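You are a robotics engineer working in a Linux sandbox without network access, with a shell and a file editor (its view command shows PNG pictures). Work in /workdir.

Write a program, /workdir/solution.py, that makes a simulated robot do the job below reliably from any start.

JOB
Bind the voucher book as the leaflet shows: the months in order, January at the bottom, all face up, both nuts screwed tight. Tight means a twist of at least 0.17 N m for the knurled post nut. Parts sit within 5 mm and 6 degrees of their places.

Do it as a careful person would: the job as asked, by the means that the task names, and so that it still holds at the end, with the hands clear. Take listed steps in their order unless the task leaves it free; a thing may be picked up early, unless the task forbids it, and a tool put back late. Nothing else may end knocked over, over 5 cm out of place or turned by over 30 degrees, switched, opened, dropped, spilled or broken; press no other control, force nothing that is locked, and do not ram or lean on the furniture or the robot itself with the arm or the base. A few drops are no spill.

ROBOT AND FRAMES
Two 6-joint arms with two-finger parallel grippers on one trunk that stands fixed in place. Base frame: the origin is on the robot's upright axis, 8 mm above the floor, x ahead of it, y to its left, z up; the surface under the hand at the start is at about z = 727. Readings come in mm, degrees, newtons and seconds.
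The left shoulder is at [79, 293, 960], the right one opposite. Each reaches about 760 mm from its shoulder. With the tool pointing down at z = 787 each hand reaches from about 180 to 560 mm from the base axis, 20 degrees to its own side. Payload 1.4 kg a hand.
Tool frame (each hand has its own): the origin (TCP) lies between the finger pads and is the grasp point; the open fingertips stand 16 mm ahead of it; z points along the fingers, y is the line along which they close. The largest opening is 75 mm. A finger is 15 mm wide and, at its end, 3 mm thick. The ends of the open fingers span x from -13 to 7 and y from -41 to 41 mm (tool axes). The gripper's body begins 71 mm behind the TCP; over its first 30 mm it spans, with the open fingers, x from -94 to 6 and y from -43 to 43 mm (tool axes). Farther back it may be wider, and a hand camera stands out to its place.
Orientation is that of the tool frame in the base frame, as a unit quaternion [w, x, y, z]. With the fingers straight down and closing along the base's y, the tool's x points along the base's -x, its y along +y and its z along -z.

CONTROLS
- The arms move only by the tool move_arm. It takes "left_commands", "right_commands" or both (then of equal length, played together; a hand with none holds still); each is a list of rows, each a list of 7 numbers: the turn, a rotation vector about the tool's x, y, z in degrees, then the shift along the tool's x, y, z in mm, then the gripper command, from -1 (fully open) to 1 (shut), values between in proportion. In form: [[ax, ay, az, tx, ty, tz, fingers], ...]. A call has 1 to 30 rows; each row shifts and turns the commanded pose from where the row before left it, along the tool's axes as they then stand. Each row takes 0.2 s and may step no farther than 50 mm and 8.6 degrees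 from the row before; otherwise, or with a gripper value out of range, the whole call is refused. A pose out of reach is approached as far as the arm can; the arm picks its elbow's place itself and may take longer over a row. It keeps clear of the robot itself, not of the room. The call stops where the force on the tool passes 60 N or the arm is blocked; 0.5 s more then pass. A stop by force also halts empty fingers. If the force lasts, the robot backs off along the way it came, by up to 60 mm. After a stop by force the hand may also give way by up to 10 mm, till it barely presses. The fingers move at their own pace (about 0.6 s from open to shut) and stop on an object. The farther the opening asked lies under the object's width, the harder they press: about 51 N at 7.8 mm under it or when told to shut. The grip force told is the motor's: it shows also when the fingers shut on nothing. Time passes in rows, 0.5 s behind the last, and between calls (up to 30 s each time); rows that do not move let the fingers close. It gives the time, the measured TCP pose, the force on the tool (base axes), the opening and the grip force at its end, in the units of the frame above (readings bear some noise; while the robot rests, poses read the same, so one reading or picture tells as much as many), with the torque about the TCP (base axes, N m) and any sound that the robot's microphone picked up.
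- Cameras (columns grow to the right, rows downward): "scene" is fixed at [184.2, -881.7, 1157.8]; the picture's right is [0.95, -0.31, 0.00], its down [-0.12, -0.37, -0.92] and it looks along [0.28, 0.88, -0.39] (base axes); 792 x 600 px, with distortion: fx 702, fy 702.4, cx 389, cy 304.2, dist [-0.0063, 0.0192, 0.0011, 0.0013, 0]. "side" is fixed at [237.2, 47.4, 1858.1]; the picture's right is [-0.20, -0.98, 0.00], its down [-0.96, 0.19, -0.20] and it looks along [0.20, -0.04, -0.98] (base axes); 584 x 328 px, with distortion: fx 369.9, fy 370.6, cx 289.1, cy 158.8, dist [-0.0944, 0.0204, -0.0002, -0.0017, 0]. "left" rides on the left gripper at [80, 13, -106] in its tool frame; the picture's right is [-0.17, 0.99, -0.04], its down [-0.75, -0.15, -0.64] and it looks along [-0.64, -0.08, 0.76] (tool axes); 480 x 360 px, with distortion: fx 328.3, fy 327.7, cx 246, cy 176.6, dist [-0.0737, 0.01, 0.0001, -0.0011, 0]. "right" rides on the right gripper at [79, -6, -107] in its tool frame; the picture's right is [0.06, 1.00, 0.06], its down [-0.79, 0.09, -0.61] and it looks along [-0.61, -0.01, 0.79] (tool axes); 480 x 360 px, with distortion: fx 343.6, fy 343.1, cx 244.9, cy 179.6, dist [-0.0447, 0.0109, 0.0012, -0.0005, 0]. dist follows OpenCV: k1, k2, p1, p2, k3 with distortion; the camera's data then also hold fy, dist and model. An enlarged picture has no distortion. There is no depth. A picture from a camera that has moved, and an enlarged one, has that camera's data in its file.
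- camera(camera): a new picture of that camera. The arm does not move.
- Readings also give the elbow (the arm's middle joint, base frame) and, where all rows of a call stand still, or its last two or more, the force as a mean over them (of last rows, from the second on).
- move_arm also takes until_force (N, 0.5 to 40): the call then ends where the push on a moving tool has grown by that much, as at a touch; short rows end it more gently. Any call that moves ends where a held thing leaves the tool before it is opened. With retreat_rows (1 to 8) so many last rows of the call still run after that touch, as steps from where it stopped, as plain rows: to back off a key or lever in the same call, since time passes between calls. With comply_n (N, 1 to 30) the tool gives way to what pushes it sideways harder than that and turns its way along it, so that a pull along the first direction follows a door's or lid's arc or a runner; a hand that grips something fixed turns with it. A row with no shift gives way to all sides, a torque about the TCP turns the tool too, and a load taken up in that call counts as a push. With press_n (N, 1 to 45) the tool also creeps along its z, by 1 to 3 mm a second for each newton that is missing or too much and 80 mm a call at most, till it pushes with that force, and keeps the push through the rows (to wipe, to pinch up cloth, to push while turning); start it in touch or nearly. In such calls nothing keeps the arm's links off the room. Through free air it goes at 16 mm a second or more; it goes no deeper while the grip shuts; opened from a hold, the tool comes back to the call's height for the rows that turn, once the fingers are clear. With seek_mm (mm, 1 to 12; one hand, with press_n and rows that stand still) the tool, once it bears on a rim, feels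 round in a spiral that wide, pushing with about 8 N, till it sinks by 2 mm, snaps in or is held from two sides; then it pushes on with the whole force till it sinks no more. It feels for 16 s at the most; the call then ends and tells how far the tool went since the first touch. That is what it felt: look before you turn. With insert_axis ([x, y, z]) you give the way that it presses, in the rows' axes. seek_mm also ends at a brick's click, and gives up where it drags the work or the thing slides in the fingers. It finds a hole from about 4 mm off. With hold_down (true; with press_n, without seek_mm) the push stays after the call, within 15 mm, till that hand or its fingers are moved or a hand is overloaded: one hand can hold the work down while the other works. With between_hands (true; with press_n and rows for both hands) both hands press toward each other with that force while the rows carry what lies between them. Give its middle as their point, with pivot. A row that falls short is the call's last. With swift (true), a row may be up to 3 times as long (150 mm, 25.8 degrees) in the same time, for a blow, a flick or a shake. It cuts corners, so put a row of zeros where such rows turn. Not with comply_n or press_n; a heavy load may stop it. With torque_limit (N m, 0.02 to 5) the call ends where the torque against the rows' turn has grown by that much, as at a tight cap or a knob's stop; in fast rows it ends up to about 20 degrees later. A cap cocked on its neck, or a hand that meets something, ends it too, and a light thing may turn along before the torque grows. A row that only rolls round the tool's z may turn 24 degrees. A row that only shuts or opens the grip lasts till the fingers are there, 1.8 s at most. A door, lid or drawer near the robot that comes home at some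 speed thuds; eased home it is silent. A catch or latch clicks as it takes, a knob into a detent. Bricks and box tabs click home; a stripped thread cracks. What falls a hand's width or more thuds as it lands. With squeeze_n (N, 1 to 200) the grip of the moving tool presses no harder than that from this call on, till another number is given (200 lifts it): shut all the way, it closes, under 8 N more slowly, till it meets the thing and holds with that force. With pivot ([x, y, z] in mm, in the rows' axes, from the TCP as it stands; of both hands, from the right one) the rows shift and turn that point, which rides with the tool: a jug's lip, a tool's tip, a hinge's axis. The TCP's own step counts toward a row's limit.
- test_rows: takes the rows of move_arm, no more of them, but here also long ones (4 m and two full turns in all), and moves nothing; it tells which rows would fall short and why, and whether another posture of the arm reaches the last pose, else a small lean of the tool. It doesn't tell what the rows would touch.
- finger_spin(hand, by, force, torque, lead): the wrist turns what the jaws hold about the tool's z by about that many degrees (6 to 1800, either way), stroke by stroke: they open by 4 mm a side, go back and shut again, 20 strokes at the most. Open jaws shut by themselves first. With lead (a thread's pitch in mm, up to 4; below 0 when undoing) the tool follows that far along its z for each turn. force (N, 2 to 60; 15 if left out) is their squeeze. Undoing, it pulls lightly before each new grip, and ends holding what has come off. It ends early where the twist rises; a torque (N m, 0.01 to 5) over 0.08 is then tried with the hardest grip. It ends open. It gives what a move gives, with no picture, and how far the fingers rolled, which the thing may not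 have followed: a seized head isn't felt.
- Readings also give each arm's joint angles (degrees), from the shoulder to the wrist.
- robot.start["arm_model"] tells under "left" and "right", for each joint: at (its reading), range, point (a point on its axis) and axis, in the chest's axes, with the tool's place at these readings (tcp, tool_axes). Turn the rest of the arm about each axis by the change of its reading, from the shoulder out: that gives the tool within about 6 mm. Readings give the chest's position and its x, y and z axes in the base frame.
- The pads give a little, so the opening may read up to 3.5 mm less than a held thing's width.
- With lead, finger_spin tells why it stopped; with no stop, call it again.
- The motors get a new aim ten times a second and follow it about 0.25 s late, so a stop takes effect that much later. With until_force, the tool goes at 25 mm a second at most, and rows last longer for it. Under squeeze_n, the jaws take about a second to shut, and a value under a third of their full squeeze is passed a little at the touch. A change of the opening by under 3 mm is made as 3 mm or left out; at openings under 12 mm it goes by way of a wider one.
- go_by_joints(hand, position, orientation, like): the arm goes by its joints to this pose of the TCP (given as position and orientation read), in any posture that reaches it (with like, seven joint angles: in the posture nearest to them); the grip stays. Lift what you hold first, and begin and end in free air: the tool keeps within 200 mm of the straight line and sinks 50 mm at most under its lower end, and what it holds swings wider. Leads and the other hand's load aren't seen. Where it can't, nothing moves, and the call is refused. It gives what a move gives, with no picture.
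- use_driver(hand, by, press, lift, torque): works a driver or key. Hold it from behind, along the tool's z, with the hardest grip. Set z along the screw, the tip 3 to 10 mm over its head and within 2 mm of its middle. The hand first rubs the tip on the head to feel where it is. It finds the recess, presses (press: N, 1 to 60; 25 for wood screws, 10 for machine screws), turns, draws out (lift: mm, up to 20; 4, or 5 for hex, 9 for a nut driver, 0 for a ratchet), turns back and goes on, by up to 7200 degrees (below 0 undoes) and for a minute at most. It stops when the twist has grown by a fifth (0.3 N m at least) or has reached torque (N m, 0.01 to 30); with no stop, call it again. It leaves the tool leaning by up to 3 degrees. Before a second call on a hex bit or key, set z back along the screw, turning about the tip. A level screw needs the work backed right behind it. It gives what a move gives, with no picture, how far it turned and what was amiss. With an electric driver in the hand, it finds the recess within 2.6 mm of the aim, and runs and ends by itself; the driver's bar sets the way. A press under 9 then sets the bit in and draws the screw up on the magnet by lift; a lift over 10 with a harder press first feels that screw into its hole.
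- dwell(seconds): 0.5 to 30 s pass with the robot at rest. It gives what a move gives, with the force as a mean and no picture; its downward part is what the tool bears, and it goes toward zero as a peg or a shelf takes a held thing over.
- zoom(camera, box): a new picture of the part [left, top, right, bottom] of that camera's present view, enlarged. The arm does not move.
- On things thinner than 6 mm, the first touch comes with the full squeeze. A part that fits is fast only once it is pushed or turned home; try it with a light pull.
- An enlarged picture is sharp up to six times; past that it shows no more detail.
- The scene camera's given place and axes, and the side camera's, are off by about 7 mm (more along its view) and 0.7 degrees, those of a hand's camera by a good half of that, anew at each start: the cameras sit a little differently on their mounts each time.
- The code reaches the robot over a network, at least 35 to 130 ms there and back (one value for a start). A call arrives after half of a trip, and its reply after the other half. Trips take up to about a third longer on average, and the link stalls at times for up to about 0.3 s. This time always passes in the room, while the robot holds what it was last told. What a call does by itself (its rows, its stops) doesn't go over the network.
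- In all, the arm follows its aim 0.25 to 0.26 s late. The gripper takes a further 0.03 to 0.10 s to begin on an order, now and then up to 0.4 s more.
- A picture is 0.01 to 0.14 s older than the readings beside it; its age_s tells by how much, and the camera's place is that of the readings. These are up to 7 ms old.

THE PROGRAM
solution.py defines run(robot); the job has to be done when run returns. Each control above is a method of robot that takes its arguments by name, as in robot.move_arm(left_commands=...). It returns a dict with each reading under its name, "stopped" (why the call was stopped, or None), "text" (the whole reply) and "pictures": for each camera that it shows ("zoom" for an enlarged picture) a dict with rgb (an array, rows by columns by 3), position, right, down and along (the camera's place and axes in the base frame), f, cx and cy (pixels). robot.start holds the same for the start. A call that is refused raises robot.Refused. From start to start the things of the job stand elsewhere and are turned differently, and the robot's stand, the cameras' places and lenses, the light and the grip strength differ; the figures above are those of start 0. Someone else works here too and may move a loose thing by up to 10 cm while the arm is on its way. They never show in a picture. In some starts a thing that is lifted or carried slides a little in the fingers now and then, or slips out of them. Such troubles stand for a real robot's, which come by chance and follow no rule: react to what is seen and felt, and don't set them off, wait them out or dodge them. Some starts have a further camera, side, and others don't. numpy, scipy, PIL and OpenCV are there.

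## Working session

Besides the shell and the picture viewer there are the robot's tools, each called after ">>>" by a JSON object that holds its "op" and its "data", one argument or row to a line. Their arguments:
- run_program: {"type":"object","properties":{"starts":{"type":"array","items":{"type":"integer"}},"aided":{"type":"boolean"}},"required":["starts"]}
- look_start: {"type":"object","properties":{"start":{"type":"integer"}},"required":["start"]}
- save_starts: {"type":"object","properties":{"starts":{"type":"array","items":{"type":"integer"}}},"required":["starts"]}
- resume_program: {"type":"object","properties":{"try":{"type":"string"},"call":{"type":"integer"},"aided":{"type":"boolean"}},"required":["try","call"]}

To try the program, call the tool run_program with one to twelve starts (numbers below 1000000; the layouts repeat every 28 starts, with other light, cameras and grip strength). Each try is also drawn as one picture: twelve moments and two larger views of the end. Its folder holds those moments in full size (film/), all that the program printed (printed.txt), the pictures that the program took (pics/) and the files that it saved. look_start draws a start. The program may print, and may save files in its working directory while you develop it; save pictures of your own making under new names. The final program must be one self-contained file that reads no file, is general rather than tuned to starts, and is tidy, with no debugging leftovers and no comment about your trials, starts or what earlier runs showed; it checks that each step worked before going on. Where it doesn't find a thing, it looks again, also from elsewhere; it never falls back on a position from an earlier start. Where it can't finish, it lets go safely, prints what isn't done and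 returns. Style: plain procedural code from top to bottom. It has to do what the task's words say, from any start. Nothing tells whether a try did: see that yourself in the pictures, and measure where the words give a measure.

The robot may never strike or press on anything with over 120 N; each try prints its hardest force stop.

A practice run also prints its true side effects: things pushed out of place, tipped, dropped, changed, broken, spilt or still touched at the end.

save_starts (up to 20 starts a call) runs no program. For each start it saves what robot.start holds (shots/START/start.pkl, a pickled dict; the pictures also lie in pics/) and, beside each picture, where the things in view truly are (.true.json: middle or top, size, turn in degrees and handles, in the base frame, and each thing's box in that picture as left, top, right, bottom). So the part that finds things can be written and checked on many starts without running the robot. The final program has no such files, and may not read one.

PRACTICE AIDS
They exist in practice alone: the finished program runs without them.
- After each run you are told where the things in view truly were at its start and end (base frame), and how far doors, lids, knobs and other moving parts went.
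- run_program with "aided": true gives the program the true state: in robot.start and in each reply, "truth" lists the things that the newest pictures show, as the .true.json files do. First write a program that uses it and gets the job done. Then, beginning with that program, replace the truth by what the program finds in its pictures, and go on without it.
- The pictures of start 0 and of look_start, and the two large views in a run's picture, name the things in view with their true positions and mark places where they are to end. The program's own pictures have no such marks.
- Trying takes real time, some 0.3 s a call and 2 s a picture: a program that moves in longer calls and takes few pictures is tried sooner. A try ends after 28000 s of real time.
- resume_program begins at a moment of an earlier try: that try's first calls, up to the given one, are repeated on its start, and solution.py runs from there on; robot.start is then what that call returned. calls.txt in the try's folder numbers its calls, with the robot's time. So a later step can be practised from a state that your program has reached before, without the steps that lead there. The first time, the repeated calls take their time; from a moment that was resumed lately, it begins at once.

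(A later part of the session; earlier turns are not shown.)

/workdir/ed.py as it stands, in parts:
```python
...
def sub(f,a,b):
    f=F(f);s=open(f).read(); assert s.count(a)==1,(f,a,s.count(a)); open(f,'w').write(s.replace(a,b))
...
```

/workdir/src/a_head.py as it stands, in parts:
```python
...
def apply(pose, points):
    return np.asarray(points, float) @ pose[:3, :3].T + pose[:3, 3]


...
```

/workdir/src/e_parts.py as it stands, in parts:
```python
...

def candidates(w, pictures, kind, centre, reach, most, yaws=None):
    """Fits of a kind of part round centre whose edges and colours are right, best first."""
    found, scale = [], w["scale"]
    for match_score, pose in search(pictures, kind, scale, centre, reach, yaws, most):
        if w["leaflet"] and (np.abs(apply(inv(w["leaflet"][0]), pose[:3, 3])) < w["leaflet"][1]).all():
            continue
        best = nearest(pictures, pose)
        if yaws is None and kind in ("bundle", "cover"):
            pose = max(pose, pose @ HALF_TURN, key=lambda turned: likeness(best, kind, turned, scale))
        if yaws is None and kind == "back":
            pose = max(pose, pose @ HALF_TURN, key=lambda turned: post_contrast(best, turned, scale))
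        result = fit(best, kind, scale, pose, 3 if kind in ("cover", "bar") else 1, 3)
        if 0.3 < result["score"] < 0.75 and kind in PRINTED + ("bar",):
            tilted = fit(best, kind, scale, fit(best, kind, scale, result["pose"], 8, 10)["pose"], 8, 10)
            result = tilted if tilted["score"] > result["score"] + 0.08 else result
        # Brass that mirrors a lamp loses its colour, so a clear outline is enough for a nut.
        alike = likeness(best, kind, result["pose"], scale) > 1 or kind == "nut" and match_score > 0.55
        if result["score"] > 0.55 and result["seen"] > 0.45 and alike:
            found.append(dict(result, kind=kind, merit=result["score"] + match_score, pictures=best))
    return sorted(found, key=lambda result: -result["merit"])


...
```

```bash
cd /workdir && cat src/f_room.py src/g_plan.py
```

```text
# ---------------------------------------------------------------- keeping clear

def stack_height(w):
    return sum(SIZE[kind_of(name)][2] for name in w["bound"] if name not in NUTS)


def blocks(w, name):
    """A part as boxes, each given by its lowest and its highest corner, at nominal size."""
    length, width, height = SIZE[shape_of(w, name)]
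    a, b = length / 2, width / 2
    if name == "rack":
        return [((-a, -b, -height), (RAIL_WIDTH - a, b, 0)), ((a - RAIL_WIDTH, -b, -height), (a, b, 0)),
                ((-a, -6, -height), (a, 6, -4))]
    spans = [((-a, -b, -height), (a, b, 0))]
    if name in MONTHS:
        y = 18 * (MONTHS.index(name) % 3 - 1)
        spans.append(((a, y - 8, -height), (a + 12, y + 8, 0)))
    if name == "back":
        half = 13 if "bar" in w["bound"] else 7
        spans += [((x - half, y - half, 0), (x + half, y + half, z + half)) for x, y, z in POSTS]
        spans.append(((-66, -29, -height), (75, 29, stack_height(w) - 4)))
    return spans


def room(w, *without):
    """The boxes of all that is in the way: the matrices that lead into them, their half sizes and their owners."""
    boxes = [(inv(pose @ frame(None, np.add(low, high) * w["scale"] / 2)), np.subtract(high, low) * w["scale"] / 2, name)
             for name, pose in w["parts"].items() if name not in without for low, high in blocks(w, name)]
    if w["leaflet"]:
        boxes.append((inv(w["leaflet"][0]), w["leaflet"][1], "leaflet"))
    return [np.array(column) for column in zip((np.eye(4), TRUNK, "trunk"), *boxes)]


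def distances(boxes, pose, balls):
    """From each box to the nearest of some balls (x, y, z, radius) that ride on a pose."""
    into, halves, _ = boxes
    beyond = np.abs(apply(pose, balls[:, :3]) @ into[:, :3, :3].transpose(0, 2, 1) + into[:, None, :3, 3]) - halves[:, None]
    return (norm(np.maximum(beyond, 0)) + np.minimum(beyond.max(2), 0) - balls[:, 3]).min(1)


def neighbours(w, name, reach):
    """The loose parts round a part, nearest first."""
    pose, boxes = w["parts"][name], room(w, name)
    owners = dict.fromkeys(boxes[2][distances(boxes, pose, part_balls(w, name)).argsort()].tolist())
    return [other for other in owners
            if other in ORDER and other not in w["bound"] and norm((w["parts"][other] - pose)[:3, 3]) < reach]


@functools.lru_cache(None)
def hand_balls(gap):
    balls = [(x, y, -75, 14) for x in (-80, -56, -32, -8) for y in (-36, -12, 12, 36)]
    balls += [(-44, 0, z, radius) for z, radius in ((-105, 36), (-135, 36), (-170, 48))]
    balls += [(x, 0, -115, 12) for x in range(0, 80, 12)] + [(92, y, -116, 19) for y in (-8, 8)]
    for z, side in itertools.product((14.5, 11, 7, 2, -4, -11, -19, -28, -38, -52), (-1, 1)):
        radius = np.interp(z, (-48, -14, 16), (19, 5, 3)) / 2
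        rear = np.interp(z, (-45, -32, -5, 16), (-94, -61, -25, -4.5)) + 1.4 * radius
        balls += [(x, side * (gap / 2 + radius), z, radius)
                  for x in np.linspace(rear, 7 - radius, 2 + int(-rear / (4 + radius)))]
    return np.array(balls)


def part_balls(w, name):
    length, width, height = SIZE[kind_of(name)]
    xs = np.linspace(-length / 2, length / 2 + 12 * (name in MONTHS), 2 + length // 10)
    ys = np.linspace(-width / 2, width / 2, 2 + width // 10)
    return np.array([(x, y, 2 - height, 0) for x in xs for y in ys]) * w["scale"]


def clearance(w, hand, boxes, pose, gap):
    """How far a hand at this pose, and what it holds, is from the boxes and the table."""
    bodies = [(pose, hand_balls(round(gap)))]
    if w[hand]["load"]:
        bodies.append((pose @ w[hand]["held"], part_balls(w, w[hand]["load"])))
    return min(min(distances(boxes, at, balls).min(), (apply(at, balls[:, :3])[:, 2] - balls[:, 3]).min() - w["table"])
               for at, balls in bodies)


def raised(arm, pose, z):
    """The pose lifted to a height, and drawn in or out as far as the reach demands."""
    inward = (arm["base"] - pose[:3, 3]) * (1, 1, 0)
    options = [shifted(pose, UP * max(0, z - pose[2, 3]) + inward * step / norm(inward))
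               for step in (0, 10, 20, -20, 35, -40, 50, 70, -70)]
    return max(options, key=lambda option: min(2, slack(arm, option)))


def travel(w, hand, goal, gap=None):
    """Goes to a pose in free air by the lowest way that keeps clear."""
    arm, start, boxes = w[hand], aimed(w, hand), room(w, w[hand]["load"])
    gaps = (opening(w, hand), opening(w, hand) if gap is None else gap)
    needed = min(12, clearance(w, hand, boxes, start, gaps[0]) - 1, clearance(w, hand, boxes, goal, gaps[1]) - 1)
    ways = []
    for height in (0, 70, 120, 175, 230):
        stops = [start, raised(arm, start, w["table"] + height), raised(arm, goal, w["table"] + height), goal]
        way = [pose for a, b in zip(stops, stops[1:]) if not np.allclose(a, b) for pose in swing(arm, a, b, 20)]
        ways.append((min(clearance(w, hand, boxes, pose, gaps[1]) for pose in way + [goal]), way))
        if ways[-1][0] >= needed:
            break
    follow(w, hand, max(ways, key=lambda rated: rated[0])[1][:-1] + [goal], gap)
    trim(w, hand)


def use(w, hand):
    """Parks the other arm."""
    other = OTHER[hand]
    if norm(aimed(w, other)[:3, 3] - park_pose(w, other)[:3, 3]) > 30:
        travel(w, other, park_pose(w, other))


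# ---------------------------------------------------------------- planning

def grasp(w, kind, heading, pitch, along=0.0, lean=0.0):
    """The tool's pose on a part, with the fingertips as low as its underside."""
    pose = tool_pose((0, 0, 0), heading, 0, lean) @ frame(rot(y=pitch))
    pinch = apply(pose, (0, 0, 12))
    lowest = apply(pose, [(x, y * SIZE[kind][1], 16) for x in (-4.5, 7) for y in (-0.5, 0.5)])[:, 2].min()
    return shifted(pose, rot(z=heading) @ (along * w["scale"], 0, 0) - (*pinch[:2], lowest + SIZE[kind][2] * w["scale"]))


def binding_grasps(w, kind):
    """The grasps by which a part is put on the posts, with the camera looking down on it."""
    if kind == "nut":
        return [grasp(w, kind, heading, 0) @ frame(None, (0, 0, -2)) for heading in range(0, 360, 15)]
    return [grasp(w, kind, heading, 25, -10) for heading in ((0, 180) if kind == "bar" else (0,))]


def carrying_grasps(w, kind):
    """The grasps by which a part may be moved on the table, surest first."""
    if kind == "back":
        height = max(85, stack_height(w) + 18) * w["scale"]
        return [tool_pose((x * w["scale"], y * w["scale"], height), heading, pitch)
                for pitch in (-30, -45, -10) for heading in (-100, -80, -125, -55, 90) for x, y, _ in POSTS]
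    if kind == "nut":
        return [grasp(w, kind, heading, pitch) for pitch in (0, -20, 25, -40) for heading in range(0, 360, 30)]
    ways = [(0, 0, 0), (15, 0, 0), (-15, 0, 0), (25, 0, 0), (-28, 0, 0), (0, -22, 0), (0, 22, 0), (-28, 15, 0),
            (-41, 15, 0), (-43, 30, 0)]
    if kind == "bar":
        ways += [(pitch, along, side * 10) for pitch, along in ((0, 0), (-28, 0), (-40, 20)) for side in (-1, 1)]
    return [grasp(w, kind, heading, *way) for way in ways for heading in (0, 180)]


def dragging_grasps(w, kind):
    """The grasps at the very end of a part, by which it may be drawn along the table."""
    ways = [] if kind in ("nut", "back") else [(-35, 16), (-41, 10), (-45, 6), (-48, 5)]
    return [grasp(w, kind, heading, pitch, SIZE[kind][0] / 2 - inset) for pitch, inset in ways for heading in (0, 180)]


def spread(w, kind):
    """How wide the fingers open round a part."""
    return 36 if kind == "back" else round(min(FULL_OPENING, SIZE[kind][1] * w["scale"] + 15))


def in_reach(arm, tool):
    return min(slack(arm, tool), slack(arm, shifted(tool, LIFT * UP)))


def can_grip(w, hand, name, tool, boxes, margin=0):
    return (in_reach(w[hand], tool) > 3 + margin
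            and distances(boxes, tool, hand_balls(spread(w, kind_of(name)))).min() > 1 + 0.7 * margin)


def suits_binding(w, book, margin=0):
    """Whether the binding hand can thread parts and turn nuts on a back at this pose."""
    arm, top, grip = w[BINDER], shifted(book, POSTS[0, 2] * w["scale"] * UP), binding_grasps(w, "bundle")[0]
    tools = [top @ frame(rot(z=turn), step) @ grip for turn, step in ((0, (0, 0, -50)), (0, (0, 0, 30)), (-15, (35, 0, 20)), (0, (0, -55, 20)))]
    tools += [nut_pose(w, tip + height * UP, turn) for tip in apply(book, POSTS * w["scale"])
              for height, turn in ((50, STROKE / 2), (20, 0), (20, -STROKE / 2))]
    return all(slack(arm, tool) > 2 + margin for tool in tools)


def nut_pose(w, position, turn=0.0):
    return tool_pose(position, bearing(w[BINDER]["base"] - position) + turn)


def free_spot(w, name, rating, suits):
    """The pose on the table with the lowest rating that suits and leaves room round the part, or None."""
    boxes, balls, z = room(w, name), part_balls(w, name), resting(w, kind_of(name))
    spots = [hinge("z", yaw, (x, y, z)) for y in range(-360, 390, 30) for x in range(280 + abs(y) // 5, 600, 25)
             for yaw in range(-180, 180, 15)]
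    return next((spot for spot in sorted(spots, key=rating) if suits(spot) and distances(boxes, spot, balls).min() > 14), None)


def plan_carry(w, hand, name, rating, suits):
    """A grasp and a free spot for moving a part with this hand, or None."""
    pose, boxes = w["parts"][name], room(w, name)
    grips = [grip for grip in carrying_grasps(w, kind_of(name)) if can_grip(w, hand, name, pose @ grip, boxes)]
    for grip in grips[:6]:
        spot = free_spot(w, name, rating, lambda spot: can_grip(w, hand, name, spot @ grip, boxes, 5) and suits(spot))
        if spot is not None:
            return grip, spot
    return None


def plan_handover(w, hand, name, grips):
    """A move after which the binding hand can take the part by one of these grasps."""
    pose, boxes = w["parts"][name], room(w, name)

    def effort(spot):
        from_book = norm(spot[:3, 3] - w["parts"]["back"][:3, 3])
        return norm(spot[:3, 3] - pose[:3, 3]) + abs(rotvec(inv(pose) @ spot)[2]) - min(from_book, 180)

    return plan_carry(w, hand, name, effort,
                      lambda spot: any(can_grip(w, BINDER, name, spot @ grip, boxes, 10) for grip in grips))


def plan_book(w, hand):
    """A move that brings the back well within the binding hand's reach and away from the other parts."""
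    boxes, balls = room(w, "back"), part_balls(w, "back")

    def hindrance(spot):
        if not -135 < bearing(spot[:3, 0]) < -45 or spot[1, 3] < 0:
            return 1000
        return spot[0, 3] + 0.9 * abs(spot[1, 3] - 240) - 2 * min(40, distances(boxes, spot, balls).min())

    return plan_carry(w, hand, "back", hindrance, lambda spot: suits_binding(w, spot, 8))


def plan_aside(w, hand, name, other):
    """A move that takes a part out of the way of another one."""
    pose, keep_off = w["parts"][name], np.array([w["parts"][other][:2, 3], w["parts"]["back"][:2, 3], (430, -40)])

    def effort(spot):
        crowding = np.maximum(0, 220 - norm(keep_off - spot[:2, 3])).sum()
        return norm(spot[:3, 3] - pose[:3, 3]) + abs(rotvec(inv(pose) @ spot)[2]) + 3 * crowding

    return plan_carry(w, hand, name, effort, lambda spot: norm(spot[:2, 3] - keep_off[0]) > 240)


def plan_drag(w, hand, name):
    """A grasp and a spot for drawing a far part nearer; or None."""
    pose, boxes, balls = w["parts"][name], room(w, name), part_balls(w, name)
    inward, tightest = w[hand]["base"] - pose[:3, 3], min(4, distances(boxes, pose, balls).min() - 0.5)
    grips = [grip for grip in dragging_grasps(w, kind_of(name)) if can_grip(w, hand, name, pose @ grip, boxes)]
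    if not grips or on_rack(w, name):
        return None

    def free(spot):
        return distances(boxes, spot, balls).min() > tightest and can_grip(w, hand, name, spot @ grips[0], boxes)

    ways = [[shifted(pose, length * rot(z=bearing(inward) + slant)[:, 0]) for length in range(10, int(norm(inward[:2])) - 610, 10)]
            for slant in (0, -20, 20)]
    way = max((list(itertools.takewhile(free, way)) for way in ways), key=len)
    return (grips[0], way[-1]) if len(way) >= 3 else None


def blade(w, hand, point, normal, depth, lean, roll):
    """The pose at which the shut fingers, leaning outward, touch an upright face at a point of its foot.

    With a roll, it is their front corner that reaches the point.
    """
    side = 1 if lean > 0 else -1
    pose = tool_pose(point, bearing(point - w[hand]["base"]) - 90 * side, 0, lean)
    if roll:
        return pose @ hinge("z", side * roll) @ frame(None, (-6.5, -2.5 * side, -15.5))
    pose, balls = pose @ frame(None, (0, -3 * side, -16)), hand_balls(0)
    centres = apply(pose, balls[:, :3]) - point
    low = centres[:, 2] - balls[:, 3] < depth
    return shifted(pose, -normal * (centres[low] @ normal - balls[low, 3]).min())


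def on_rack(w, name):
    pose, rack = w["parts"][name], w["parts"].get("rack")
    return (rack is not None and shape_of(w, name) in ("cover", "bar") and pose[2, 3] > resting(w, name) + 4 - tilt(pose)
            and abs(apply(inv(rack), pose[:3, 3])[1]) < 60 * w["scale"] and norm(pose[:3, 3] - rack[:3, 3]) < 100)


def pushes(w, hand, name):
    """Ways to push a part: the touch's point and normal in its frame, the fingers' roll, and the poses that it runs through."""
    kind, scale = shape_of(w, name), w["scale"]
    a, b, height = np.array(SIZE[kind]) * scale / (2, 2, 1)
    pose = levelled(w["parts"][name], w["parts"][name][2, 3])
    if kind == "edge":
        # A rising push tips the bar over, where a level one would slide it.
        for side, x in itertools.product((-1, 1), (0, -0.3 * a, 0.3 * a)):
            yield (np.array([x, side * b, 6 - height]), np.array([0, side, 0]), 0,
                   [pose @ frame(None, (0, -side * step, 0.6 * step)) for step in (0, 11, 22)])
        return
    if on_rack(w, name):
        rack = w["parts"]["rack"]
        far = np.sign(pose[:3, 1] @ rack[:3, 1])
        x = np.clip(apply(inv(pose), rack[:3, 3])[0], -8, 8)
        yield (np.array([x, far * b, 1 - 0.9 * height]), np.array([0, far, 0]), 0,
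               [shifted(pose, -rack[:3, 1] * step) for step in range(0, 150, 10)])
        return

    def slide(point, force):
        spin = np.cross(point, force)[2] / (0.65 * math.hypot(a, b)) ** 2
        share = 10 / norm(force + np.cross(spin * UP, point))
        return hinge("z", math.degrees(spin * share), force * share)

    touches = [((x * a, side * b), (0, side)) for side in (-1, 1) for x in (0, -0.2, 0.2, -0.45, 0.45, -0.8, 0.8)]
    touches += [((side * a, y * b), (side, 0)) for side in (-1, 1) for y in ((0,) if b < 20 else (-0.6, 0, 0.6))
                if side < 0 or name not in MONTHS or abs(y * b / 18 - (MONTHS.index(name) % 3 - 1)) > 0.5]
    for (point, normal), slant in itertools.product(touches, (0, -20, 20)):
        point, normal = np.r_[point, -height], np.r_[normal, 0]
        step = slide(point, rot(z=slant) @ -normal)
        yield point, normal, 0, list(itertools.accumulate([pose] + [step] * (9 if normal[0] else 11), np.matmul))
    for point in hole_points(w, kind, 0.25):
        inward = (w[hand]["base"] - apply(pose, point)) * (1, 1, 0) @ pose[:3, :3]
        if norm(inward) > 660 and kind != "nut":
            step = slide(point, inward / norm(inward))
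            yield point, -inward / norm(inward), 33, [pose, pose @ step, pose @ step @ step]


def plan_push(w, hand, name, bold):
    """A push that brings a part nearer or frees it, or None.

    It is given by the tool's way, the part's pose after it, and how far below that way the soft arm is to aim.
    A bold push may nudge other parts.
    """
    kind, boxes, balls, arm = kind_of(name), room(w, name), part_balls(w, name), w[hand]
    grips, racked = carrying_grasps(w, kind), on_rack(w, name)
    others = room(w, name, "rack") if racked else boxes
    far_grips = [grasp(w, kind, heading, *way) for heading in (0, 180) for way in ((0, 0), (-41, 15))]

    def settled(pose):
        rests = racked and apply(inv(w["parts"]["rack"]), pose[:3, 3])[1] > -43 * w["scale"]
        return levelled(pose, resting(w, kind) + rests * SIZE["rack"][2] * w["scale"])

    def trouble(pose):
        beyond = 18 - max(slack(w[h], shifted(pose @ grip, LIFT * UP)) for h in HANDS for grip in far_grips)
        remote = min(norm((apply(pose, hole_points(w, kind)) - w[h]["base"])[:, :2]).min() for h in HANDS) - 640
        return max(0, beyond) + 2 * max(0, remote) + max(0, 14 - distances(others, pose, balls).min())

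    start = settled(w["parts"][name])
    tightest, now, options = min(3, distances(others, start, balls).min() - 0.5), trouble(start), []
    for point, normal, roll, poses in pushes(w, hand, name):
        touches = 0
        for count, pose in enumerate(map(settled, poses[1:]), 2):
            touches += distances(others, pose, balls).min() < tightest
            if touches > 3 * bold or pose[0, 3] < 280:
                break
            fallen = pose[2, 3] < start[2, 3] - 1
            if count > 2 and not (fallen and distances(boxes, pose, balls).min() < 0):
                cost = trouble(pose) + count / 2 + 3 * touches + 50 * (fallen and kind == "bar") + roll / 3
                options.append((cost, point, normal, roll, poses[:count], pose))
    plans = []
    for cost, point, normal, roll, poses, end in sorted(options, key=lambda option: option[0]):
        if len(plans) >= 12 or cost > now + 40:
            break
        path = [(apply(pose, point), pose[:3, :3] @ normal) for pose in [poses[0] @ frame(None, (0 if roll else 7) * normal)] + poses]
        # The fingers' sloping rear edge rides up on a part, unless they stand steeply.
        sideways = math.sin(math.radians(bearing(path[0][1]) - bearing(path[0][0] - arm["base"])))
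        leans = [15, 25, 35, 42, 48, 52, 55, 58, 60, -15, -25] + [-35, -42, -48, -52, -55] * (abs(sideways) < 0.45)
        for lean in math.copysign(1, sideways) * np.array(leans):
            if in_reach(arm, blade(w, hand, *path[0], -point[2], lean, roll)) < 0:
                continue
            way = [blade(w, hand, *touch, -point[2], lean, roll) for touch in path]
            if (all(slack(arm, tool) > 0 for tool in way)
                    and all(distances(others, tool, hand_balls(0)).min() > 1 for tool in way[:2 if bold else None])):
                grippable = any(can_grip(w, h, name, end @ grip, boxes, 6) for h in HANDS for grip in grips)
                plans.append((cost - 45 * grippable, way, end, 14 if roll else 2))
                break
    best = min(plans, key=lambda plan: plan[0], default=None)
    return best[1:] if best and (best[0] < now - 4 or shape_of(w, name) == "edge") else None


def steps(w, name, hands):
    """What could be done next toward binding a part, best first: the deed, the hand, the part and the plan, or None."""
    kind, pose, boxes = kind_of(name), w["parts"][name], room(w, name)
    if name == "back":
        yield from (("carry", hand, name, plan_book(w, hand)) for hand in sorted(hands, key=lambda hand: hand != BINDER))
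    elif shape_of(w, name) != "edge":
        grips = [grip for grip in binding_grasps(w, kind) if can_grip(w, BINDER, name, pose @ grip, boxes)]
        if grips and BINDER in hands:
            yield "bind", BINDER, name, [min(grips, key=lambda grip: abs(joints(w[BINDER], pose @ grip)[0][5]))]
        for grips in (binding_grasps(w, kind), [grasp(w, kind, 0, pitch) for pitch in (0, -28)]):
            yield from (("carry", hand, name, plan_handover(w, hand, name, grips)) for hand in hands)
        yield from (("drag", hand, name, plan_drag(w, hand, name)) for hand in hands)
    if name != "back":
        yield from (("push", hand, name, plan_push(w, hand, name, bold)) for bold in (False, True) for hand in hands)
    for other in neighbours(w, name, 220):
        yield from (("carry", hand, other, plan_aside(w, hand, other, name)) for hand in hands)
    for other in neighbours(w, name, 150):
        yield from (("push", hand, other, plan_push(w, hand, other, False)) for hand in hands)
    yield "look", hands[0], name, [pose]


def next_step(w, name, hands):
    return next(step for step in steps(w, name, hands) if step[-1])
```

```bash
cd /workdir && cat ed.py && cat > e1.py <<'E'
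from ed import *
sub('e','''def candidates(w,''','''def on_leaflet(w, pose, margin=0):
    return bool(w["leaflet"]) and (np.abs(apply(inv(w["leaflet"][0]), pose[:3, 3])) - margin < w["leaflet"][1]).all()


def candidates(w,''')
sub('e','''        if w["leaflet"] and (np.abs(apply(inv(w["leaflet"][0]), pose[:3, 3])) < w["leaflet"][1]).all():
''','''        # The leaflet's white margin looks like the bar's narrow side.
        if on_leaflet(w, pose, 18 if kind == "edge" else 0):
''')
E
python e1.py && timeout 570 python t86.py 2>&1 | tail -30
```

```text
import re
def sub(f,a,b):
    f=F(f);s=open(f).read(); assert s.count(a)==1,(f,a,s.count(a)); open(f,'w').write(s.replace(a,b))
def F(f):
    import glob
    return glob.glob(f'/workdir/src/{f}_*.py')[0] if len(f)==1 else f
def func(f,name,new):
    f=F(f);s=open(f).read(); i=s.index(f'\ndef {name}(')+1; mm=re.search(r'\n\n\n(?=\S)',s[i:]); j=i+mm.start() if mm else len(s.rstrip('\n'))
    open(f,'w').write(s[:i]+new.strip('\n')+s[j:] if new else s[:i]+s[j+3:])
043_start1 744:b1.0 746:b0.97 758:b0.92 780:b0.91
043_start10
043_start2 579:b0.98 620:b0.8 625:b0.94[e0.92 1.60 L1.03] 650:b0.9 672:b0.84
043_start4 713:b0.78 722:b0.89 739:b0.89[e0.93 1.52 L1.21] 751:b0.97 775:b0.92(d3)
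043_start5 754:b0.94[e0.77 1.29 L1.11] 789:b0.97 801:b0.99 823:b0.92
043_start6 851:b0.98[e0.84 1.44 L1.22] 870:b0.95 884:b0.92 916:b0.96(d4)
043_start8 760:b0.99 818:b0.98 836:b0.91 840:b0.95 853:b0.98 876:b0.95(d3)
043_start9
045_start10 779:b0.88 799:b0.98 812:b0.98 837:b0.92
045_start11 677:b0.96 749:b0.97 772:b1.0 796:b0.89
045_start12 766:b1.0 784:b0.98[e0.93 1.57 L1.15] 789:b0.86 802:b0.94 825:b0.84
045_start13 721:b0.99 742:b0.87 755:b0.89 777:b0.95
045_start14 1037:b0.92 1053:b0.93 1085:b0.95
045_start15 709:b0.82 726:b0.97 758:b0.94
045_start16 889:b0.94 907:b0.92 920:b0.89 944:b0.85
045_start17 640:b0.96 682:b0.98 695:b0.96 729:b0.89
045_start19 710:b0.99[e0.75 1.31 L1.37] 752:b0.96 767:b0.91 780:b0.97 803:b0.92
045_start9
049_start16 922:b0.92 941:b0.9 954:b0.98 977:b0.83
049_start28 790:b0.93 808:b0.88[e0.74 1.34 L1.07] 820:b0.99 830:b0.99 843:b0.93 866:b0.85
049_start29 806:b0.82 824:b0.79 835:b0.72 866:b0.7(d8) 928:b0.91 952:b0.82(d4)
049_start31 672:b0.73(d13) 692:e0.99(d39)[e0.99 1.72 L1.21] 694:e0.89[e0.89 1.63 L1.24] 696:e0.95(d156)[e0.91 1.48 L1.14] 698:e0.99(d91)[e0.83 1.30 L1.07] 702:e0.99(d180)[e0.99 1.64 L1.11] 707:NONE
049_start33 637:b0.93 656:b0.87 667:b0.95 689:b0.86
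049_start35 753:b0.96 755:b0.9 771:b0.91 793:b0.84
049_start36 677:b0.82[e0.78 1.28 L1.10] 739:b0.75 757:b0.89 761:b1.0 774:b0.87 797:b0.87
049_start42 706:b0.95 723:b0.97[e0.76 1.28 L1.01] 781:b0.94
049_start46 740:b0.84 758:b0.91[e0.92 1.50 L1.15] 769:b0.88 791:b0.94
049_start9 657:b0.9 697:b0.92 711:b0.96 723:b0.92 748:b0.93
```

```bash
cd /workdir && cat src/c_vision.py src/d_survey.py
```

```text
# ---------------------------------------------------------------- pictures

def given_camera(picture):
    axes = np.array([picture["right"], picture["down"], picture["along"]]).T
    return frame(Rotation.from_matrix(axes).as_matrix(), picture["position"])


def pixels(picture, points):
    """Projects points that are given in the camera's frame."""
    depth = np.maximum(points[..., 2], 1.0)
    x, y = points[..., 0] / depth, points[..., 1] / depth
    k1, k2, p1, p2, k3 = picture.get("dist", np.zeros(5))
    rr = np.minimum(x * x + y * y, 2.0)
    gain = 1 + rr * (k1 + rr * (k2 + rr * k3)) + np.clip(2 * (p1 * y + p2 * x), -0.1, 0.1)
    return np.stack([picture["f"] * (x * gain + p2 * rr) + picture["cx"],
                     picture.get("fy", picture["f"]) * (y * gain + p1 * rr) + picture["cy"]], -1)


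def project(picture, points):
    return pixels(picture, apply(inv(picture["camera"]), points))


def sample(image, places):
    flat = np.clip(places, -9, 9999).astype(np.float32).reshape(len(places), -1, 2)
    values = cv2.remap(image, flat, None, cv2.INTER_LINEAR, borderMode=cv2.BORDER_REPLICATE)
    return values.reshape(places.shape[:-1] + image.shape[2:])


def free_view(picture, mount, gap):
    """1 where a hand's picture isn't covered by its own gripper."""
    hidden = np.zeros(picture["rgb"].shape[:2], np.uint8)
    finger = np.array([(7, 0, 16), (7, 2, 16), (-5, 0, 16), (7, 0, -62), (7, 19, -48), (7, 20, -62),
                       (-60, 0, -36), (-94, 20, -45)])
    solids = [(finger + (0, gap / 2, 0)) * (1, side, 1) for side in (-1, 1)]
    solids.append(list(itertools.product((6, -94), (-60, 60), (-64, -85))))
    for solid in solids:
        hull = cv2.convexHull(pixels(picture, apply(inv(mount), solid)).round().astype(np.int32))
        cv2.fillConvexPoly(hidden, hull, 1)
    hidden = cv2.dilate(hidden, np.ones((2 * round(picture["f"] / 110) + 1,) * 2, np.uint8))
    hidden[:3] = hidden[-3:] = hidden[:, :3] = hidden[:, -3:] = 1
    return (1 - hidden).astype(np.float32)


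def register(w, picture):
    """Gives a hand's picture its calibrated camera pose and its mask."""
    arm = w[picture["hand"]]
    picture["tool"] = to_true(arm, picture["read"])
    picture["camera"] = picture["tool"] @ arm["mount"]
    picture["free"] = free_view(picture, arm["mount"], picture["gap"])
    return picture


def snap(w, hand, box=None):
    if box is None:
        picture = dict(w["robot"].camera(camera=hand)["pictures"][hand])
    else:
        picture = dict(w["robot"].zoom(camera=hand, box=[int(edge) for edge in box])["pictures"]["zoom"])
    picture.update(hand=hand, gap=opening(w, hand), read=given_camera(picture) @ inv(w[hand]["given_mount"]),
                   tone=np.log(picture["rgb"].astype(np.float32) + 40) * 1.15)
    return register(w, picture)


def nearest(pictures, pose, count=4):
    """The pictures that show the surroundings of a pose best."""
    ring = apply(pose, [(x, y, 0) for x in (-45, 0, 45) for y in (-20, 20)])

    def worth(picture):
        return sample(picture["free"], project(picture, ring)).mean() / norm(picture["camera"][:3, 3] - pose[:3, 3]) ** 2

    return sorted(pictures, key=worth)[-count:]


def colours(pictures, pose, points):
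    """The mean colour at points of a part over the pictures that show them, else NaN."""
    total, count = 0.0, 0.0
    for picture in pictures:
        places = project(picture, apply(pose, points))
        weight = (sample(picture["free"], places) > 0.99)[..., None] / norm(picture["camera"][:3, 3] - pose[:3, 3]) ** 4
        total, count = total + weight * sample(picture["rgb"], places), count + weight
    return total / np.where(count > 0, count, np.nan)


def patch(pictures, pose, scale, xs, ys):
    """The colours seen over a rectangle of a part's top face."""
    points = [(x, y, 0) for x in np.linspace(*xs, 12) for y in np.linspace(*ys, 5)]
    values = colours(pictures, pose, np.array(points) * scale)
    values = values[~np.isnan(values[:, 0])]
    return values if len(values) >= 20 else None


# ---------------------------------------------------------------- finding parts by their outlines

def outline(kind, step=3.0):
    """Points on the edges of a top face, their outward normals, and the edge (0 to 3) or ring they lie on."""
    a, b = SIZE[kind][0] / 2, SIZE[kind][1] / 2
    sides, rings = ((1, 0), (-1, 0), (0, 1), (0, -1)), [(centre, BORE, -1) for centre in HOLES[kind]]
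    if kind == "nut":
        sides, rings = (), [((0, 0), 3.2, -1), ((0, 0), 11.8, 1)]
    rows = []
    for group, (nx, ny) in enumerate(sides):
        half = (b if nx else a) - 2.5
        rows += [(nx * a + ny * t, ny * b + nx * t, 0, nx, ny, 0, group)
                 for t in np.linspace(-half, half, int(2 * half / step) + 2)]
    for group, ((x, y), radius, sense) in enumerate(rings, 4):
        for t in np.linspace(0, 2 * np.pi, max(16, int(9 * radius / step)), endpoint=False):
            c, s = math.cos(t), math.sin(t)
            rows.append((x + radius * c, y + radius * s, 0, sense * c, sense * s, 0, group))
    rows = np.array(rows)
    return rows[:, :3], rows[:, 3:6], rows[:, 6].astype(int)


def edge_map(pictures, grid):
    """Edge directions (as doubled angles) that the pictures show on a level grid."""
    total, count = np.zeros(grid.shape[:2] + (2,), np.float32), np.full(grid.shape[:2], 1e-6, np.float32)
    for picture in pictures:
        coarse = grid[::4, ::4]
        places = project(picture, coarse).astype(np.float32)
        near = ((200 / norm(coarse - picture["camera"][:3, 3])) ** 4).astype(np.float32)
        rows, columns = np.indices(grid.shape[:2], np.float32) / 4
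        places, near = (cv2.remap(m, columns, rows, cv2.INTER_LINEAR) for m in (places, near))
        weight = cv2.erode(sample(picture["free"], places), np.ones((5, 5))) * near
        if not weight.any():
            continue
        top = cv2.GaussianBlur(sample(picture["tone"], places), (0, 0), 0.8)
        gx, gy = cv2.Sobel(top, -1, 1, 0, scale=1 / 8), cv2.Sobel(top, -1, 0, 1, scale=1 / 8)
        xx, yy, xy = (cv2.transform(m, np.ones((1, 3))) for m in (gx * gx, gy * gy, gx * gy))
        total += np.stack([xx - yy, 2 * xy], -1) * (weight / (xx + yy + 0.035 ** 2))[..., None]
        count += weight
    return cv2.GaussianBlur(total / count[..., None], (0, 0), 0.8)


def level_grid(centre, nx, ny, cell):
    xs, ys, zs = (np.float32(np.arange(-n, n + 1) * cell + middle) for n, middle in zip((nx, ny, 0), centre))
    return np.stack(np.broadcast_arrays(xs[None, :], ys[:, None], zs), -1)


def match(edges, points, normals, weights, half):
    """How well edge points, given in cells and at most half from their middle, match at each place of an edge map."""
    at = (points + half).round().astype(int)
    u, v, _ = normals.T
    template = np.zeros((2 * half + 1, 2 * half + 1, 2), np.float32)
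    np.add.at(template, (at[:, 1], at[:, 0]), np.stack([u * u - v * v, 2 * u * v], -1) * weights[:, None])
    return cv2.matchTemplate(edges, template, cv2.TM_CCORR) / np.float32(weights.sum())


def find_tip(picture, guess, scale):
    """The middle of a post's flat tip within 8 mm of the guess and at its height, and the score of the match."""
    eye, cell, half = picture["camera"][:3, 3], 0.16, 90
    away = bearing(guess - eye)
    rows = [(angle, 1.9, 0) for angle in range(0, 360, 10)] + [(angle, 2.9, 2) for angle in range(-90, 91, 6)]
    rows += [(angle, 2.85, depth) for angle in (-90, 90) for depth in range(3, 26)]
    normals = np.array([rot(z=away + angle)[:, 0] for angle, _, _ in rows])
    points = guess + scale * np.array([radius * n - depth * UP for n, (_, radius, depth) in zip(normals, rows)])
    points = eye + (points - eye) * ((guess[2] - eye[2]) / (points[:, 2:] - eye[2]))
    grid = level_grid(guess, half + 50, half + 50, cell)
    scores = match(edge_map([picture], grid), np.clip((points - guess) / cell, -half, half), normals,
                   np.ones(len(rows)), half)
    i, j = np.unravel_index(scores.argmax(), scores.shape)
    return grid[i + half, j + half], float(scores[i, j])


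def search(pictures, kind, scale, centre, reach, yaws=None, most=3):
    """Level poses round centre at which the outline matches best, as (score, pose)."""
    cell = 1.0 if kind == "nut" else 2.0
    if yaws is None:
        yaws = [0] if kind == "nut" else range(-180, 0, 3)
    half = int(math.hypot(*SIZE[kind][:2]) * scale / 2 / cell) + 2
    nx, ny = half + (np.broadcast_to(reach, 2) / cell).astype(int)
    grid = level_grid(centre, 2 * nx, 2 * ny, cell / 2)
    edges = np.concatenate([edge_map(pictures, grid[max(0, row - 16):row + 272])[min(row, 16):][:256:2, ::2]
                            for row in range(0, len(grid), 256)])
    points, normals, groups = outline(kind, cell / 2)
    weights = 1 / np.sqrt(np.bincount(groups)[groups])
    best = np.full((2 * (ny - half) + 1, 2 * (nx - half) + 1), -1, np.float32)
    best_yaw = np.zeros_like(best)
    for yaw in yaws:
        score = match(edges, points @ rot(z=yaw).T * scale / cell, normals @ rot(z=yaw).T, weights, half)
        best_yaw[score > best] = yaw
        best = np.maximum(best, score)
    found = []
    while len(found) < most and best.max() > 0.2:
        i, j = np.unravel_index(best.argmax(), best.shape)
        found.append((float(best[i, j]), frame(rot(z=best_yaw[i, j]), grid[2 * (i + half), 2 * (j + half)])))
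        cv2.circle(best, (int(j), int(i)), int(max(SIZE[kind][1] * 0.7, 12) / cell), 0, -1)
    return found


def edge_offsets(picture, pose, kind, scale, span):
    """For each outline point: pixels to the nearest edge, their change with the pose, and weights."""
    points, normals, groups = outline(kind)
    points = points * scale
    view = inv(picture["camera"]) @ pose
    at = pixels(picture, apply(view, points))
    seen = sample(picture["free"], at) > 0.99
    if seen.sum() < 8:
        return None

    def moved(step):
        return pixels(picture, apply(view, points + step)) - at

    along = moved(0.1 * np.cross(UP, normals))
    along /= norm(along)[:, None] + 1e-9
    across = np.stack([along[:, 1], -along[:, 0]], -1)
    per_mm = picture["f"] / max(view[2, 3], 30)
    width = 0.6 * span * max(per_mm, 1)
    steps = np.linspace(-2.5, 2.5, 41) * max(width, 1.2)
    taps = np.where(groups < 4, 1, 0.3)[:, None, None] * np.linspace(-per_mm, per_mm, 5)[:, None] * along[:, None]
    places = (at[:, None] + steps[:, None] * across[:, None])[:, :, None] + taps[:, None]
    profile = cv2.GaussianBlur(sample(picture["tone"], places).mean(2), (21, 1), 0.6 / (steps[1] - steps[0]))
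    slope = norm(np.gradient(profile, steps, axis=1))
    inner = slope[:, 1:-1]
    peaks = (inner >= slope[:, :-2]) & (inner > slope[:, 2:])
    k = (peaks * inner / (inner + 0.15) * np.exp(-0.5 * (steps[1:-1] / (1.5 * width)) ** 2)).argmax(1)
    before, peak, after = (slope[np.arange(len(k)), k + n] for n in range(3))
    offset = steps[k + 1] + (steps[1] - steps[0]) * np.clip((after - before) / (4 * peak - 2 * before - 2 * after + 1e-9), -1, 1)
    # A side face that is too narrow to resolve draws the edge toward its middle.
    wall = (moved(-UP * SIZE[kind][2] * scale) * across).sum(1) * (((inv(view)[:3, 3] - points) * normals).sum(1) > 0)
    narrow = np.abs(wall) < 2.5
    strength = seen * peaks[np.arange(len(k)), k] * peak ** 2 / (peak ** 2 + 0.03 ** 2)
    motions = [np.radians(np.cross(axis, points)) for axis in np.eye(3)] + list(np.eye(3))
    change = np.stack([(moved(0.01 * motion) * across).sum(1) * 100 for motion in motions], 1)
    return {"offset": offset - 0.4 * wall * narrow, "change": change, "strength": strength, "seen": seen,
            "weight": strength / np.where(narrow, 1 + wall ** 2, 1.5), "group": groups,
            "width": np.full(len(k), width), "near": np.full(len(k), max(0.8, 0.5 * per_mm))}


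def fit(pictures, kind, scale, start, tip=1.0, rise=2.0):
    """Moves a pose onto the edges in the pictures; tip and rise say how far it may tilt and leave its height."""
    turns = (tip, tip, 20) if kind in PRINTED else {"nut": (0.05, 0.05, 0.05), "bar": (0.2, tip, 20)}.get(kind, (0.02, 0.02, 20))
    pose, hold = start, 1 / np.array([*turns, 30, 30, rise], float) ** 2
    loose = 1.0 if len(pictures) == 1 else 1.8
    for span in (4, 3, 2, 1.5 * loose, loose, loose):
        views = [view for view in (edge_offsets(p, pose, kind, scale, span) for p in pictures) if view]
        if not views:
            return {"pose": start, "score": 0.0, "seen": 0.0, "groups": np.zeros(6)}
        e = {key: np.concatenate([view[key] for view in views]) for key in views[0]}
        back = difference(pose, start)
        step = np.zeros(6)
        for _ in range(4):
            weight = e["weight"] / (1 + ((e["offset"] - e["change"] @ step) / (0.7 * e["width"])) ** 2) ** 2
            firmness = e["change"].T @ (e["change"] * weight[:, None])
            step = np.linalg.solve(firmness + np.diag(hold), e["change"].T @ (weight * e["offset"]) + hold * back)
        pose = pose @ frame(rot(*step[:3]), step[3:])
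    good = e["strength"] * (np.abs(e["offset"] - e["change"] @ step) < loose * e["near"])
    # The long sides of the bar match at many heights, so its ends and holes count for more.
    counts = 0.05 + (kind == "bar") * len(views) / np.bincount(e["group"])[e["group"]]
    return {"pose": pose, "firmness": firmness, "score": good @ counts / (e["seen"] @ counts),
            "seen": np.any([view["seen"] for view in views], 0).mean(),
            "groups": np.bincount(e["group"], good, 6) / np.maximum(np.bincount(e["group"], e["seen"], 6), 1)}


def print_contrast(pictures, pose, scale):
    """How much darker the month's name is than the blank band between the holes."""
    name, blank = patch(pictures, pose, scale, (-54, -28), (-6, 8)), patch(pictures, pose, scale, (-32, 20), (14, 24))
    return 0.0 if name is None or blank is None else 1 - name.mean() / (blank.mean() + 1)


def month_costs(pictures, pose, scale):
    """How badly a bundle matches each month: the colour tells the quarter, the tab's place the month in it."""
    face = patch(pictures, pose, scale, (36, 58), (-6, 11))
    tabs = [patch(pictures, pose, scale, (65.5, 71), (y - 4, y + 4)) for y in (-18, 0, 18)]
    if face is None or any(tab is None for tab in tabs):
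        return np.full(12, 3.0)
    face, tabs = np.log(np.median(face, 0) + 10), np.log(np.array([np.median(tab, 0) for tab in tabs]) + 10)
    to_chroma = np.array([[1, -0.5, -0.5], [0, 0.866, -0.866]])
    costs = []
    for hue, place in itertools.product(QUARTER_HUES, range(3)):
        bare = np.delete(tabs, place, 0)
        tab, unlike = to_chroma @ (tabs[place] - bare.mean(0)), norm(to_chroma @ (bare[0] - bare[1]))
        off_hue = abs(wrap(bearing(to_chroma @ (tabs[place] + face)) - hue))
        costs.append(off_hue / 40 + min(2.0, (unlike + 0.05) / (norm(tab) + 0.01)))
    return np.array(costs)



# ---------------------------------------------------------------- finding parts by their print

def relief(picture, kind, scale, pose, margin=0):
    """The print beside a part's holes, freed of light and shade; 0 where the picture doesn't show it."""
    grid = level_grid((0, -8, 0), SIZE[kind][0] // 2 - 3 + margin, 16 + margin, 1)
    places = project(picture, apply(pose, grid * scale))
    seen = (sample(picture["free"], places) > 0.99).astype(np.float32)
    grey = sample(picture["tone"], places).mean(2) * seen
    fine, coarse = (cv2.GaussianBlur(grey, (0, 0), blur) / (cv2.GaussianBlur(seen, (0, 0), blur) + 1e-6) for blur in (0.9, 4))
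    return (fine - coarse) * seen


def find_print(picture, kind, scale, face, guesses):
    """The pose, within 12 mm of one of the guesses, at which a picture shows this print best, and their correlation."""
    def misfit(pose, step):
        view = relief(picture, kind, scale, pose @ frame(rot(*step[:3]), step[3:]))
        first, second = (view * (face != 0)).ravel(), (face * (view != 0)).ravel()
        return first / (norm(first) + 1e-6) - second / (norm(second) + 1e-6)

    starts, found = [], []
    for guess in guesses:
        _, score, _, (x, y) = cv2.minMaxLoc(cv2.matchTemplate(relief(picture, kind, scale, guess, 12), face, cv2.TM_CCORR_NORMED))
        starts.append((score, guess @ frame(None, ((x - 12) * scale, (y - 12) * scale, 0))))
    hold = np.array([1e-4, 1e-4, 1e-6, 1e-6, 1e-6, 1e-6])
    for score, start in sorted(starts, key=lambda rated: rated[0])[-4:]:
        pose = start
        for _ in range(10):
            now = misfit(pose, np.zeros(6))
            change = np.stack([misfit(pose, step) - misfit(pose, -step) for step in np.eye(6) / 2], 1)
            step = np.linalg.solve(change.T @ change + np.diag(hold), hold * difference(pose, start) - change.T @ now)
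            pose = pose @ frame(rot(*step[:3]), step[3:])
        found.append(((score > 0.1) * (1 - norm(misfit(pose, np.zeros(6))) ** 2 / 2), pose))
    return max(found, key=lambda rated: rated[0])

# ---------------------------------------------------------------- calibration

def begin(robot):
    """The state of the job: the arms' calibration and aims, the table, and where the parts are."""
    w = {"robot": robot, "reply": robot.start, "table": robot.start["chest position"][2] - 225, "scale": 1.0,
         "parts": {}, "prints": {}, "bound": [], "leaflet": None, "on edge": False,
         "surveys": 0, "turns": 0, "knocks": 0, "mishap": "none"}
    for hand in HANDS:
        read = read_pose(robot.start, hand)
        mount = inv(read) @ given_camera(robot.start["pictures"][hand])
        x, y, _ = robot.start["arm_model"][hand]["point"][0]
        w[hand] = {"base": np.array([x, y, round(robot.start["chest position"][2])]), "aim": read,
                   "gap": FULL_OPENING, "given_mount": mount, "mount": mount, "flange": np.eye(4), "stand": np.eye(4),
                   "offset": np.zeros(6), "give": USUAL_GIVE, "usual_error": np.zeros(6), "load": None,
                   "lens": robot.start["pictures"][hand]}
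    return w


def park_pose(w, hand):
    return tool_pose((280, SIDE[hand] * 410, w["table"] + 230), 180 + SIDE[hand] * 20)


def survey_poses(w, hand, nudge=0.0):
    """High poses, clear of the posts, from which a hand's camera covers its side of the table."""
    views = ((340, 450, 205, 95, 15, 0), (500, 450, 190, 95, 20, -15), (420, 330, 230, 150, -4, 0),
             (490, 400, 185, 200, -12, 0), (500, 250, 185, 175, -12, 0), (480, 120, 185, 155, -12, 0),
             (510, 130, 190, 85, 25, -22), (440, 30, 190, 75, 15, -16), (390, 30, 190, 150, -5, 0),
             (420, -70, 195, 245, 38, 12), (450, 90, 190, 255, 20, 0), (590, 110, 200, 258, 25, 22),
             (290, 210, 205, 265, 25, 0), (430, 230, 180, 280, 30, 0), (610, 260, 195, 275, 20, 24),
             (580, 420, 195, 285, 15, 20), (400, 400, 215, 290, 15, 0))
    side = SIDE[hand]
    return [tool_pose((x - abs(nudge), side * (y + nudge), w["table"] + z), side * heading, pitch, side * lean)
            for x, y, z, heading, pitch, lean in views]


def find_mount(arm, pictures):
    """Corrects the camera's place on the hand from where it sees the open fingertips."""
    grey = np.mean([picture["rgb"].max(2) for picture in pictures], 0).astype(np.float32)
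    mount, tips = arm["given_mount"], []
    ys, zs = np.meshgrid(np.arange(22, 56, 0.2), np.arange(-12, 36, 0.2))
    for side in (-1, 1):
        plane = np.stack([np.full_like(ys, 7), side * ys, zs], -1)
        view = sample(grey, pixels(pictures[0], apply(inv(mount), plane)))
        dark = view < (np.percentile(view, 3) + np.percentile(view, 60)) / 2
        _, labels, stats, _ = cv2.connectedComponentsWithStats(dark.astype(np.uint8))
        finger = labels == 1 + (stats[1:, cv2.CC_STAT_AREA] * (stats[1:, cv2.CC_STAT_TOP] == 0)).argmax()
        end = zs[finger].max()
        tips.append(np.array([7, side * ys[finger & (zs > end - 2)].mean(), end]))
    stretch = (pictures[0]["gap"] + 3.3) / norm(tips[1] - tips[0])
    return frame(mount[:3, :3], (7, 0, 15.3) - stretch * (np.mean(tips, 0) - mount[:3, 3]))


def sighting(picture, scale, result):
    """A bundle's pose before a camera, at nominal size, and the weights with which it counts."""
    view = inv(picture["camera"]) @ result["pose"]
    view[:3, 3] /= scale
    doubt = np.linalg.inv(result["firmness"] + 1e-4 * np.eye(6)) + np.diag([0.3, 0.3, 0.15, 0.7, 0.7, 0.7]) ** 2
    return {"picture": picture, "view": view, "weights": np.linalg.cholesky(np.linalg.inv(doubt)).T}


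def sightings_in(w, picture, scales, reach):
    """The bundles that one picture shows, with the camera's pose known only roughly."""
    eye, ray = picture["camera"][:3, 3], picture["camera"][:3, :3] @ (0, -0.15, 1)
    below = eye + ray * (resting(w, "bundle") - eye[2]) / ray[2]
    matches = [(score, scale, pose) for scale in scales
               for score, pose in search([picture], "bundle", scale, below, reach, range(0, 180, 5), 5)]
    found = []
    for _, scale, pose in sorted(matches, key=lambda match: -match[0])[:8]:
        pose = max(pose, pose @ HALF_TURN, key=lambda turned: print_contrast([picture], turned, scale))
        result = fit([picture], "bundle", scale, pose, 6, 25)
        if 0.4 < result["score"] < 0.9:
            result = fit([picture], "bundle", scale, result["pose"], 6, 25)
        if result["score"] > 0.8 and result["seen"] > 0.6 and print_contrast([picture], result["pose"], scale) > 0.2:
            new = sighting(picture, scale, result)
            if all(norm(new["view"][:3, 3] - other["view"][:3, 3]) > 40 for other in found):
                found.append(new)
    return found


def calibrate(w, sightings):
    """Fits the arms' errors, the table's height and the parts' scale to bundles seen from many poses."""
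    spots, owners = [], []
    for seen in sightings:
        pose = seen["picture"]["camera"] @ seen["view"]
        eye = seen["picture"]["camera"][:3, 3]
        ray = pose[:3, 3] - eye
        spot = np.r_[(eye + ray * (w["table"] + 8 - eye[2]) / ray[2])[:2], bearing(pose[:3, 0])]
        same = [k for k, other in enumerate(spots) if norm(other[:2] - spot[:2]) < 45 and abs(wrap(other[2] - spot[2])) < 12]
        owners.append(same[0] if same else len(spots))
        if not same:
            spots.append(spot)
    per_arm = [1.0, 0.7, 0.7, 2.0, 2.0, 2.0] + [0.02, 0.02, 0.2, 0.3] + [0.6] * 3 + [0.8] * 3 + [0.4, 0.9]
    leeway = np.array(per_arm * 2 + [15, 0.08])
    first_table, cameras = w["table"], {}

    def adopt(x):
        for hand, part in zip(HANDS, (x[:18], x[18:36])):
            w[hand].update(offset=part[:6], give=USUAL_GIVE + np.r_[0, part[6:10], 0],
                           flange=frame(rot(*part[10:13]), part[13:16]),
                           stand=frame(rot(*part[16:]), w[hand]["base"]) @ frame(None, -w[hand]["base"]))
        w["table"], w["scale"] = first_table + x[36], 1 + x[37]

    def misfit(x):
        adopt(x)
        key = x[:36].tobytes()
        if key not in cameras:
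            pictures = [seen["picture"] for seen in sightings]
            cameras[key] = np.array([to_true(w[p["hand"]], p["read"]) @ w[p["hand"]]["mount"] for p in pictures])
        views = np.array([seen["view"] for seen in sightings])
        views[:, :3, 3] *= w["scale"]
        places = np.array([inv(hinge("z", yaw, (px, py, resting(w, "bundle")))) for px, py, yaw in x[38:].reshape(-1, 3)])
        off = places[owners] @ cameras[key] @ views
        errors = np.c_[Rotation.from_matrix(off[:, :3, :3]).as_rotvec(degrees=True), off[:, :3, 3] / w["scale"]]
        return np.r_[(np.array([seen["weights"] for seen in sightings]) @ errors[..., None]).ravel(), x[:38] / leeway]

    x = np.r_[np.zeros(38), np.ravel(spots)]
    for loss in ("soft_l1", "cauchy"):
        x = least_squares(misfit, x, loss=loss, f_scale=3, x_scale=np.r_[leeway, np.full(3 * len(spots), 5)], max_nfev=25).x
    adopt(x)
    for hand in HANDS:
        w[hand]["usual_error"] = joint_errors(w[hand], np.array([0, 30, 45, 60, 0, 0]))
    return misfit(x)


def adjust(w, pictures):
    """Calibrates both arms from the survey's pictures, coarsely first."""
    for hand in HANDS:
        w[hand]["mount"] = find_mount(w[hand], [picture for picture in pictures if picture["hand"] == hand])
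    for factors, reach, steep in (((0.9, 0.965, 1.035, 1.11), 150, 0.85), ((0.97, 1.03), 170, 0.8), ((1,), 210, 0)):
        sightings = [seen for picture in pictures if -register(w, picture)["camera"][2, 2] > steep
                     for seen in sightings_in(w, picture, w["scale"] * np.array(factors), reach)]
        if len(sightings) < 6:
            return False
        r = calibrate(w, sightings)
        log(len(sightings), np.array([w["table"], w["scale"] * 100, np.median(abs(r)), np.percentile(abs(r), 95)]))
    for picture in pictures:
        register(w, picture)
    return True
```

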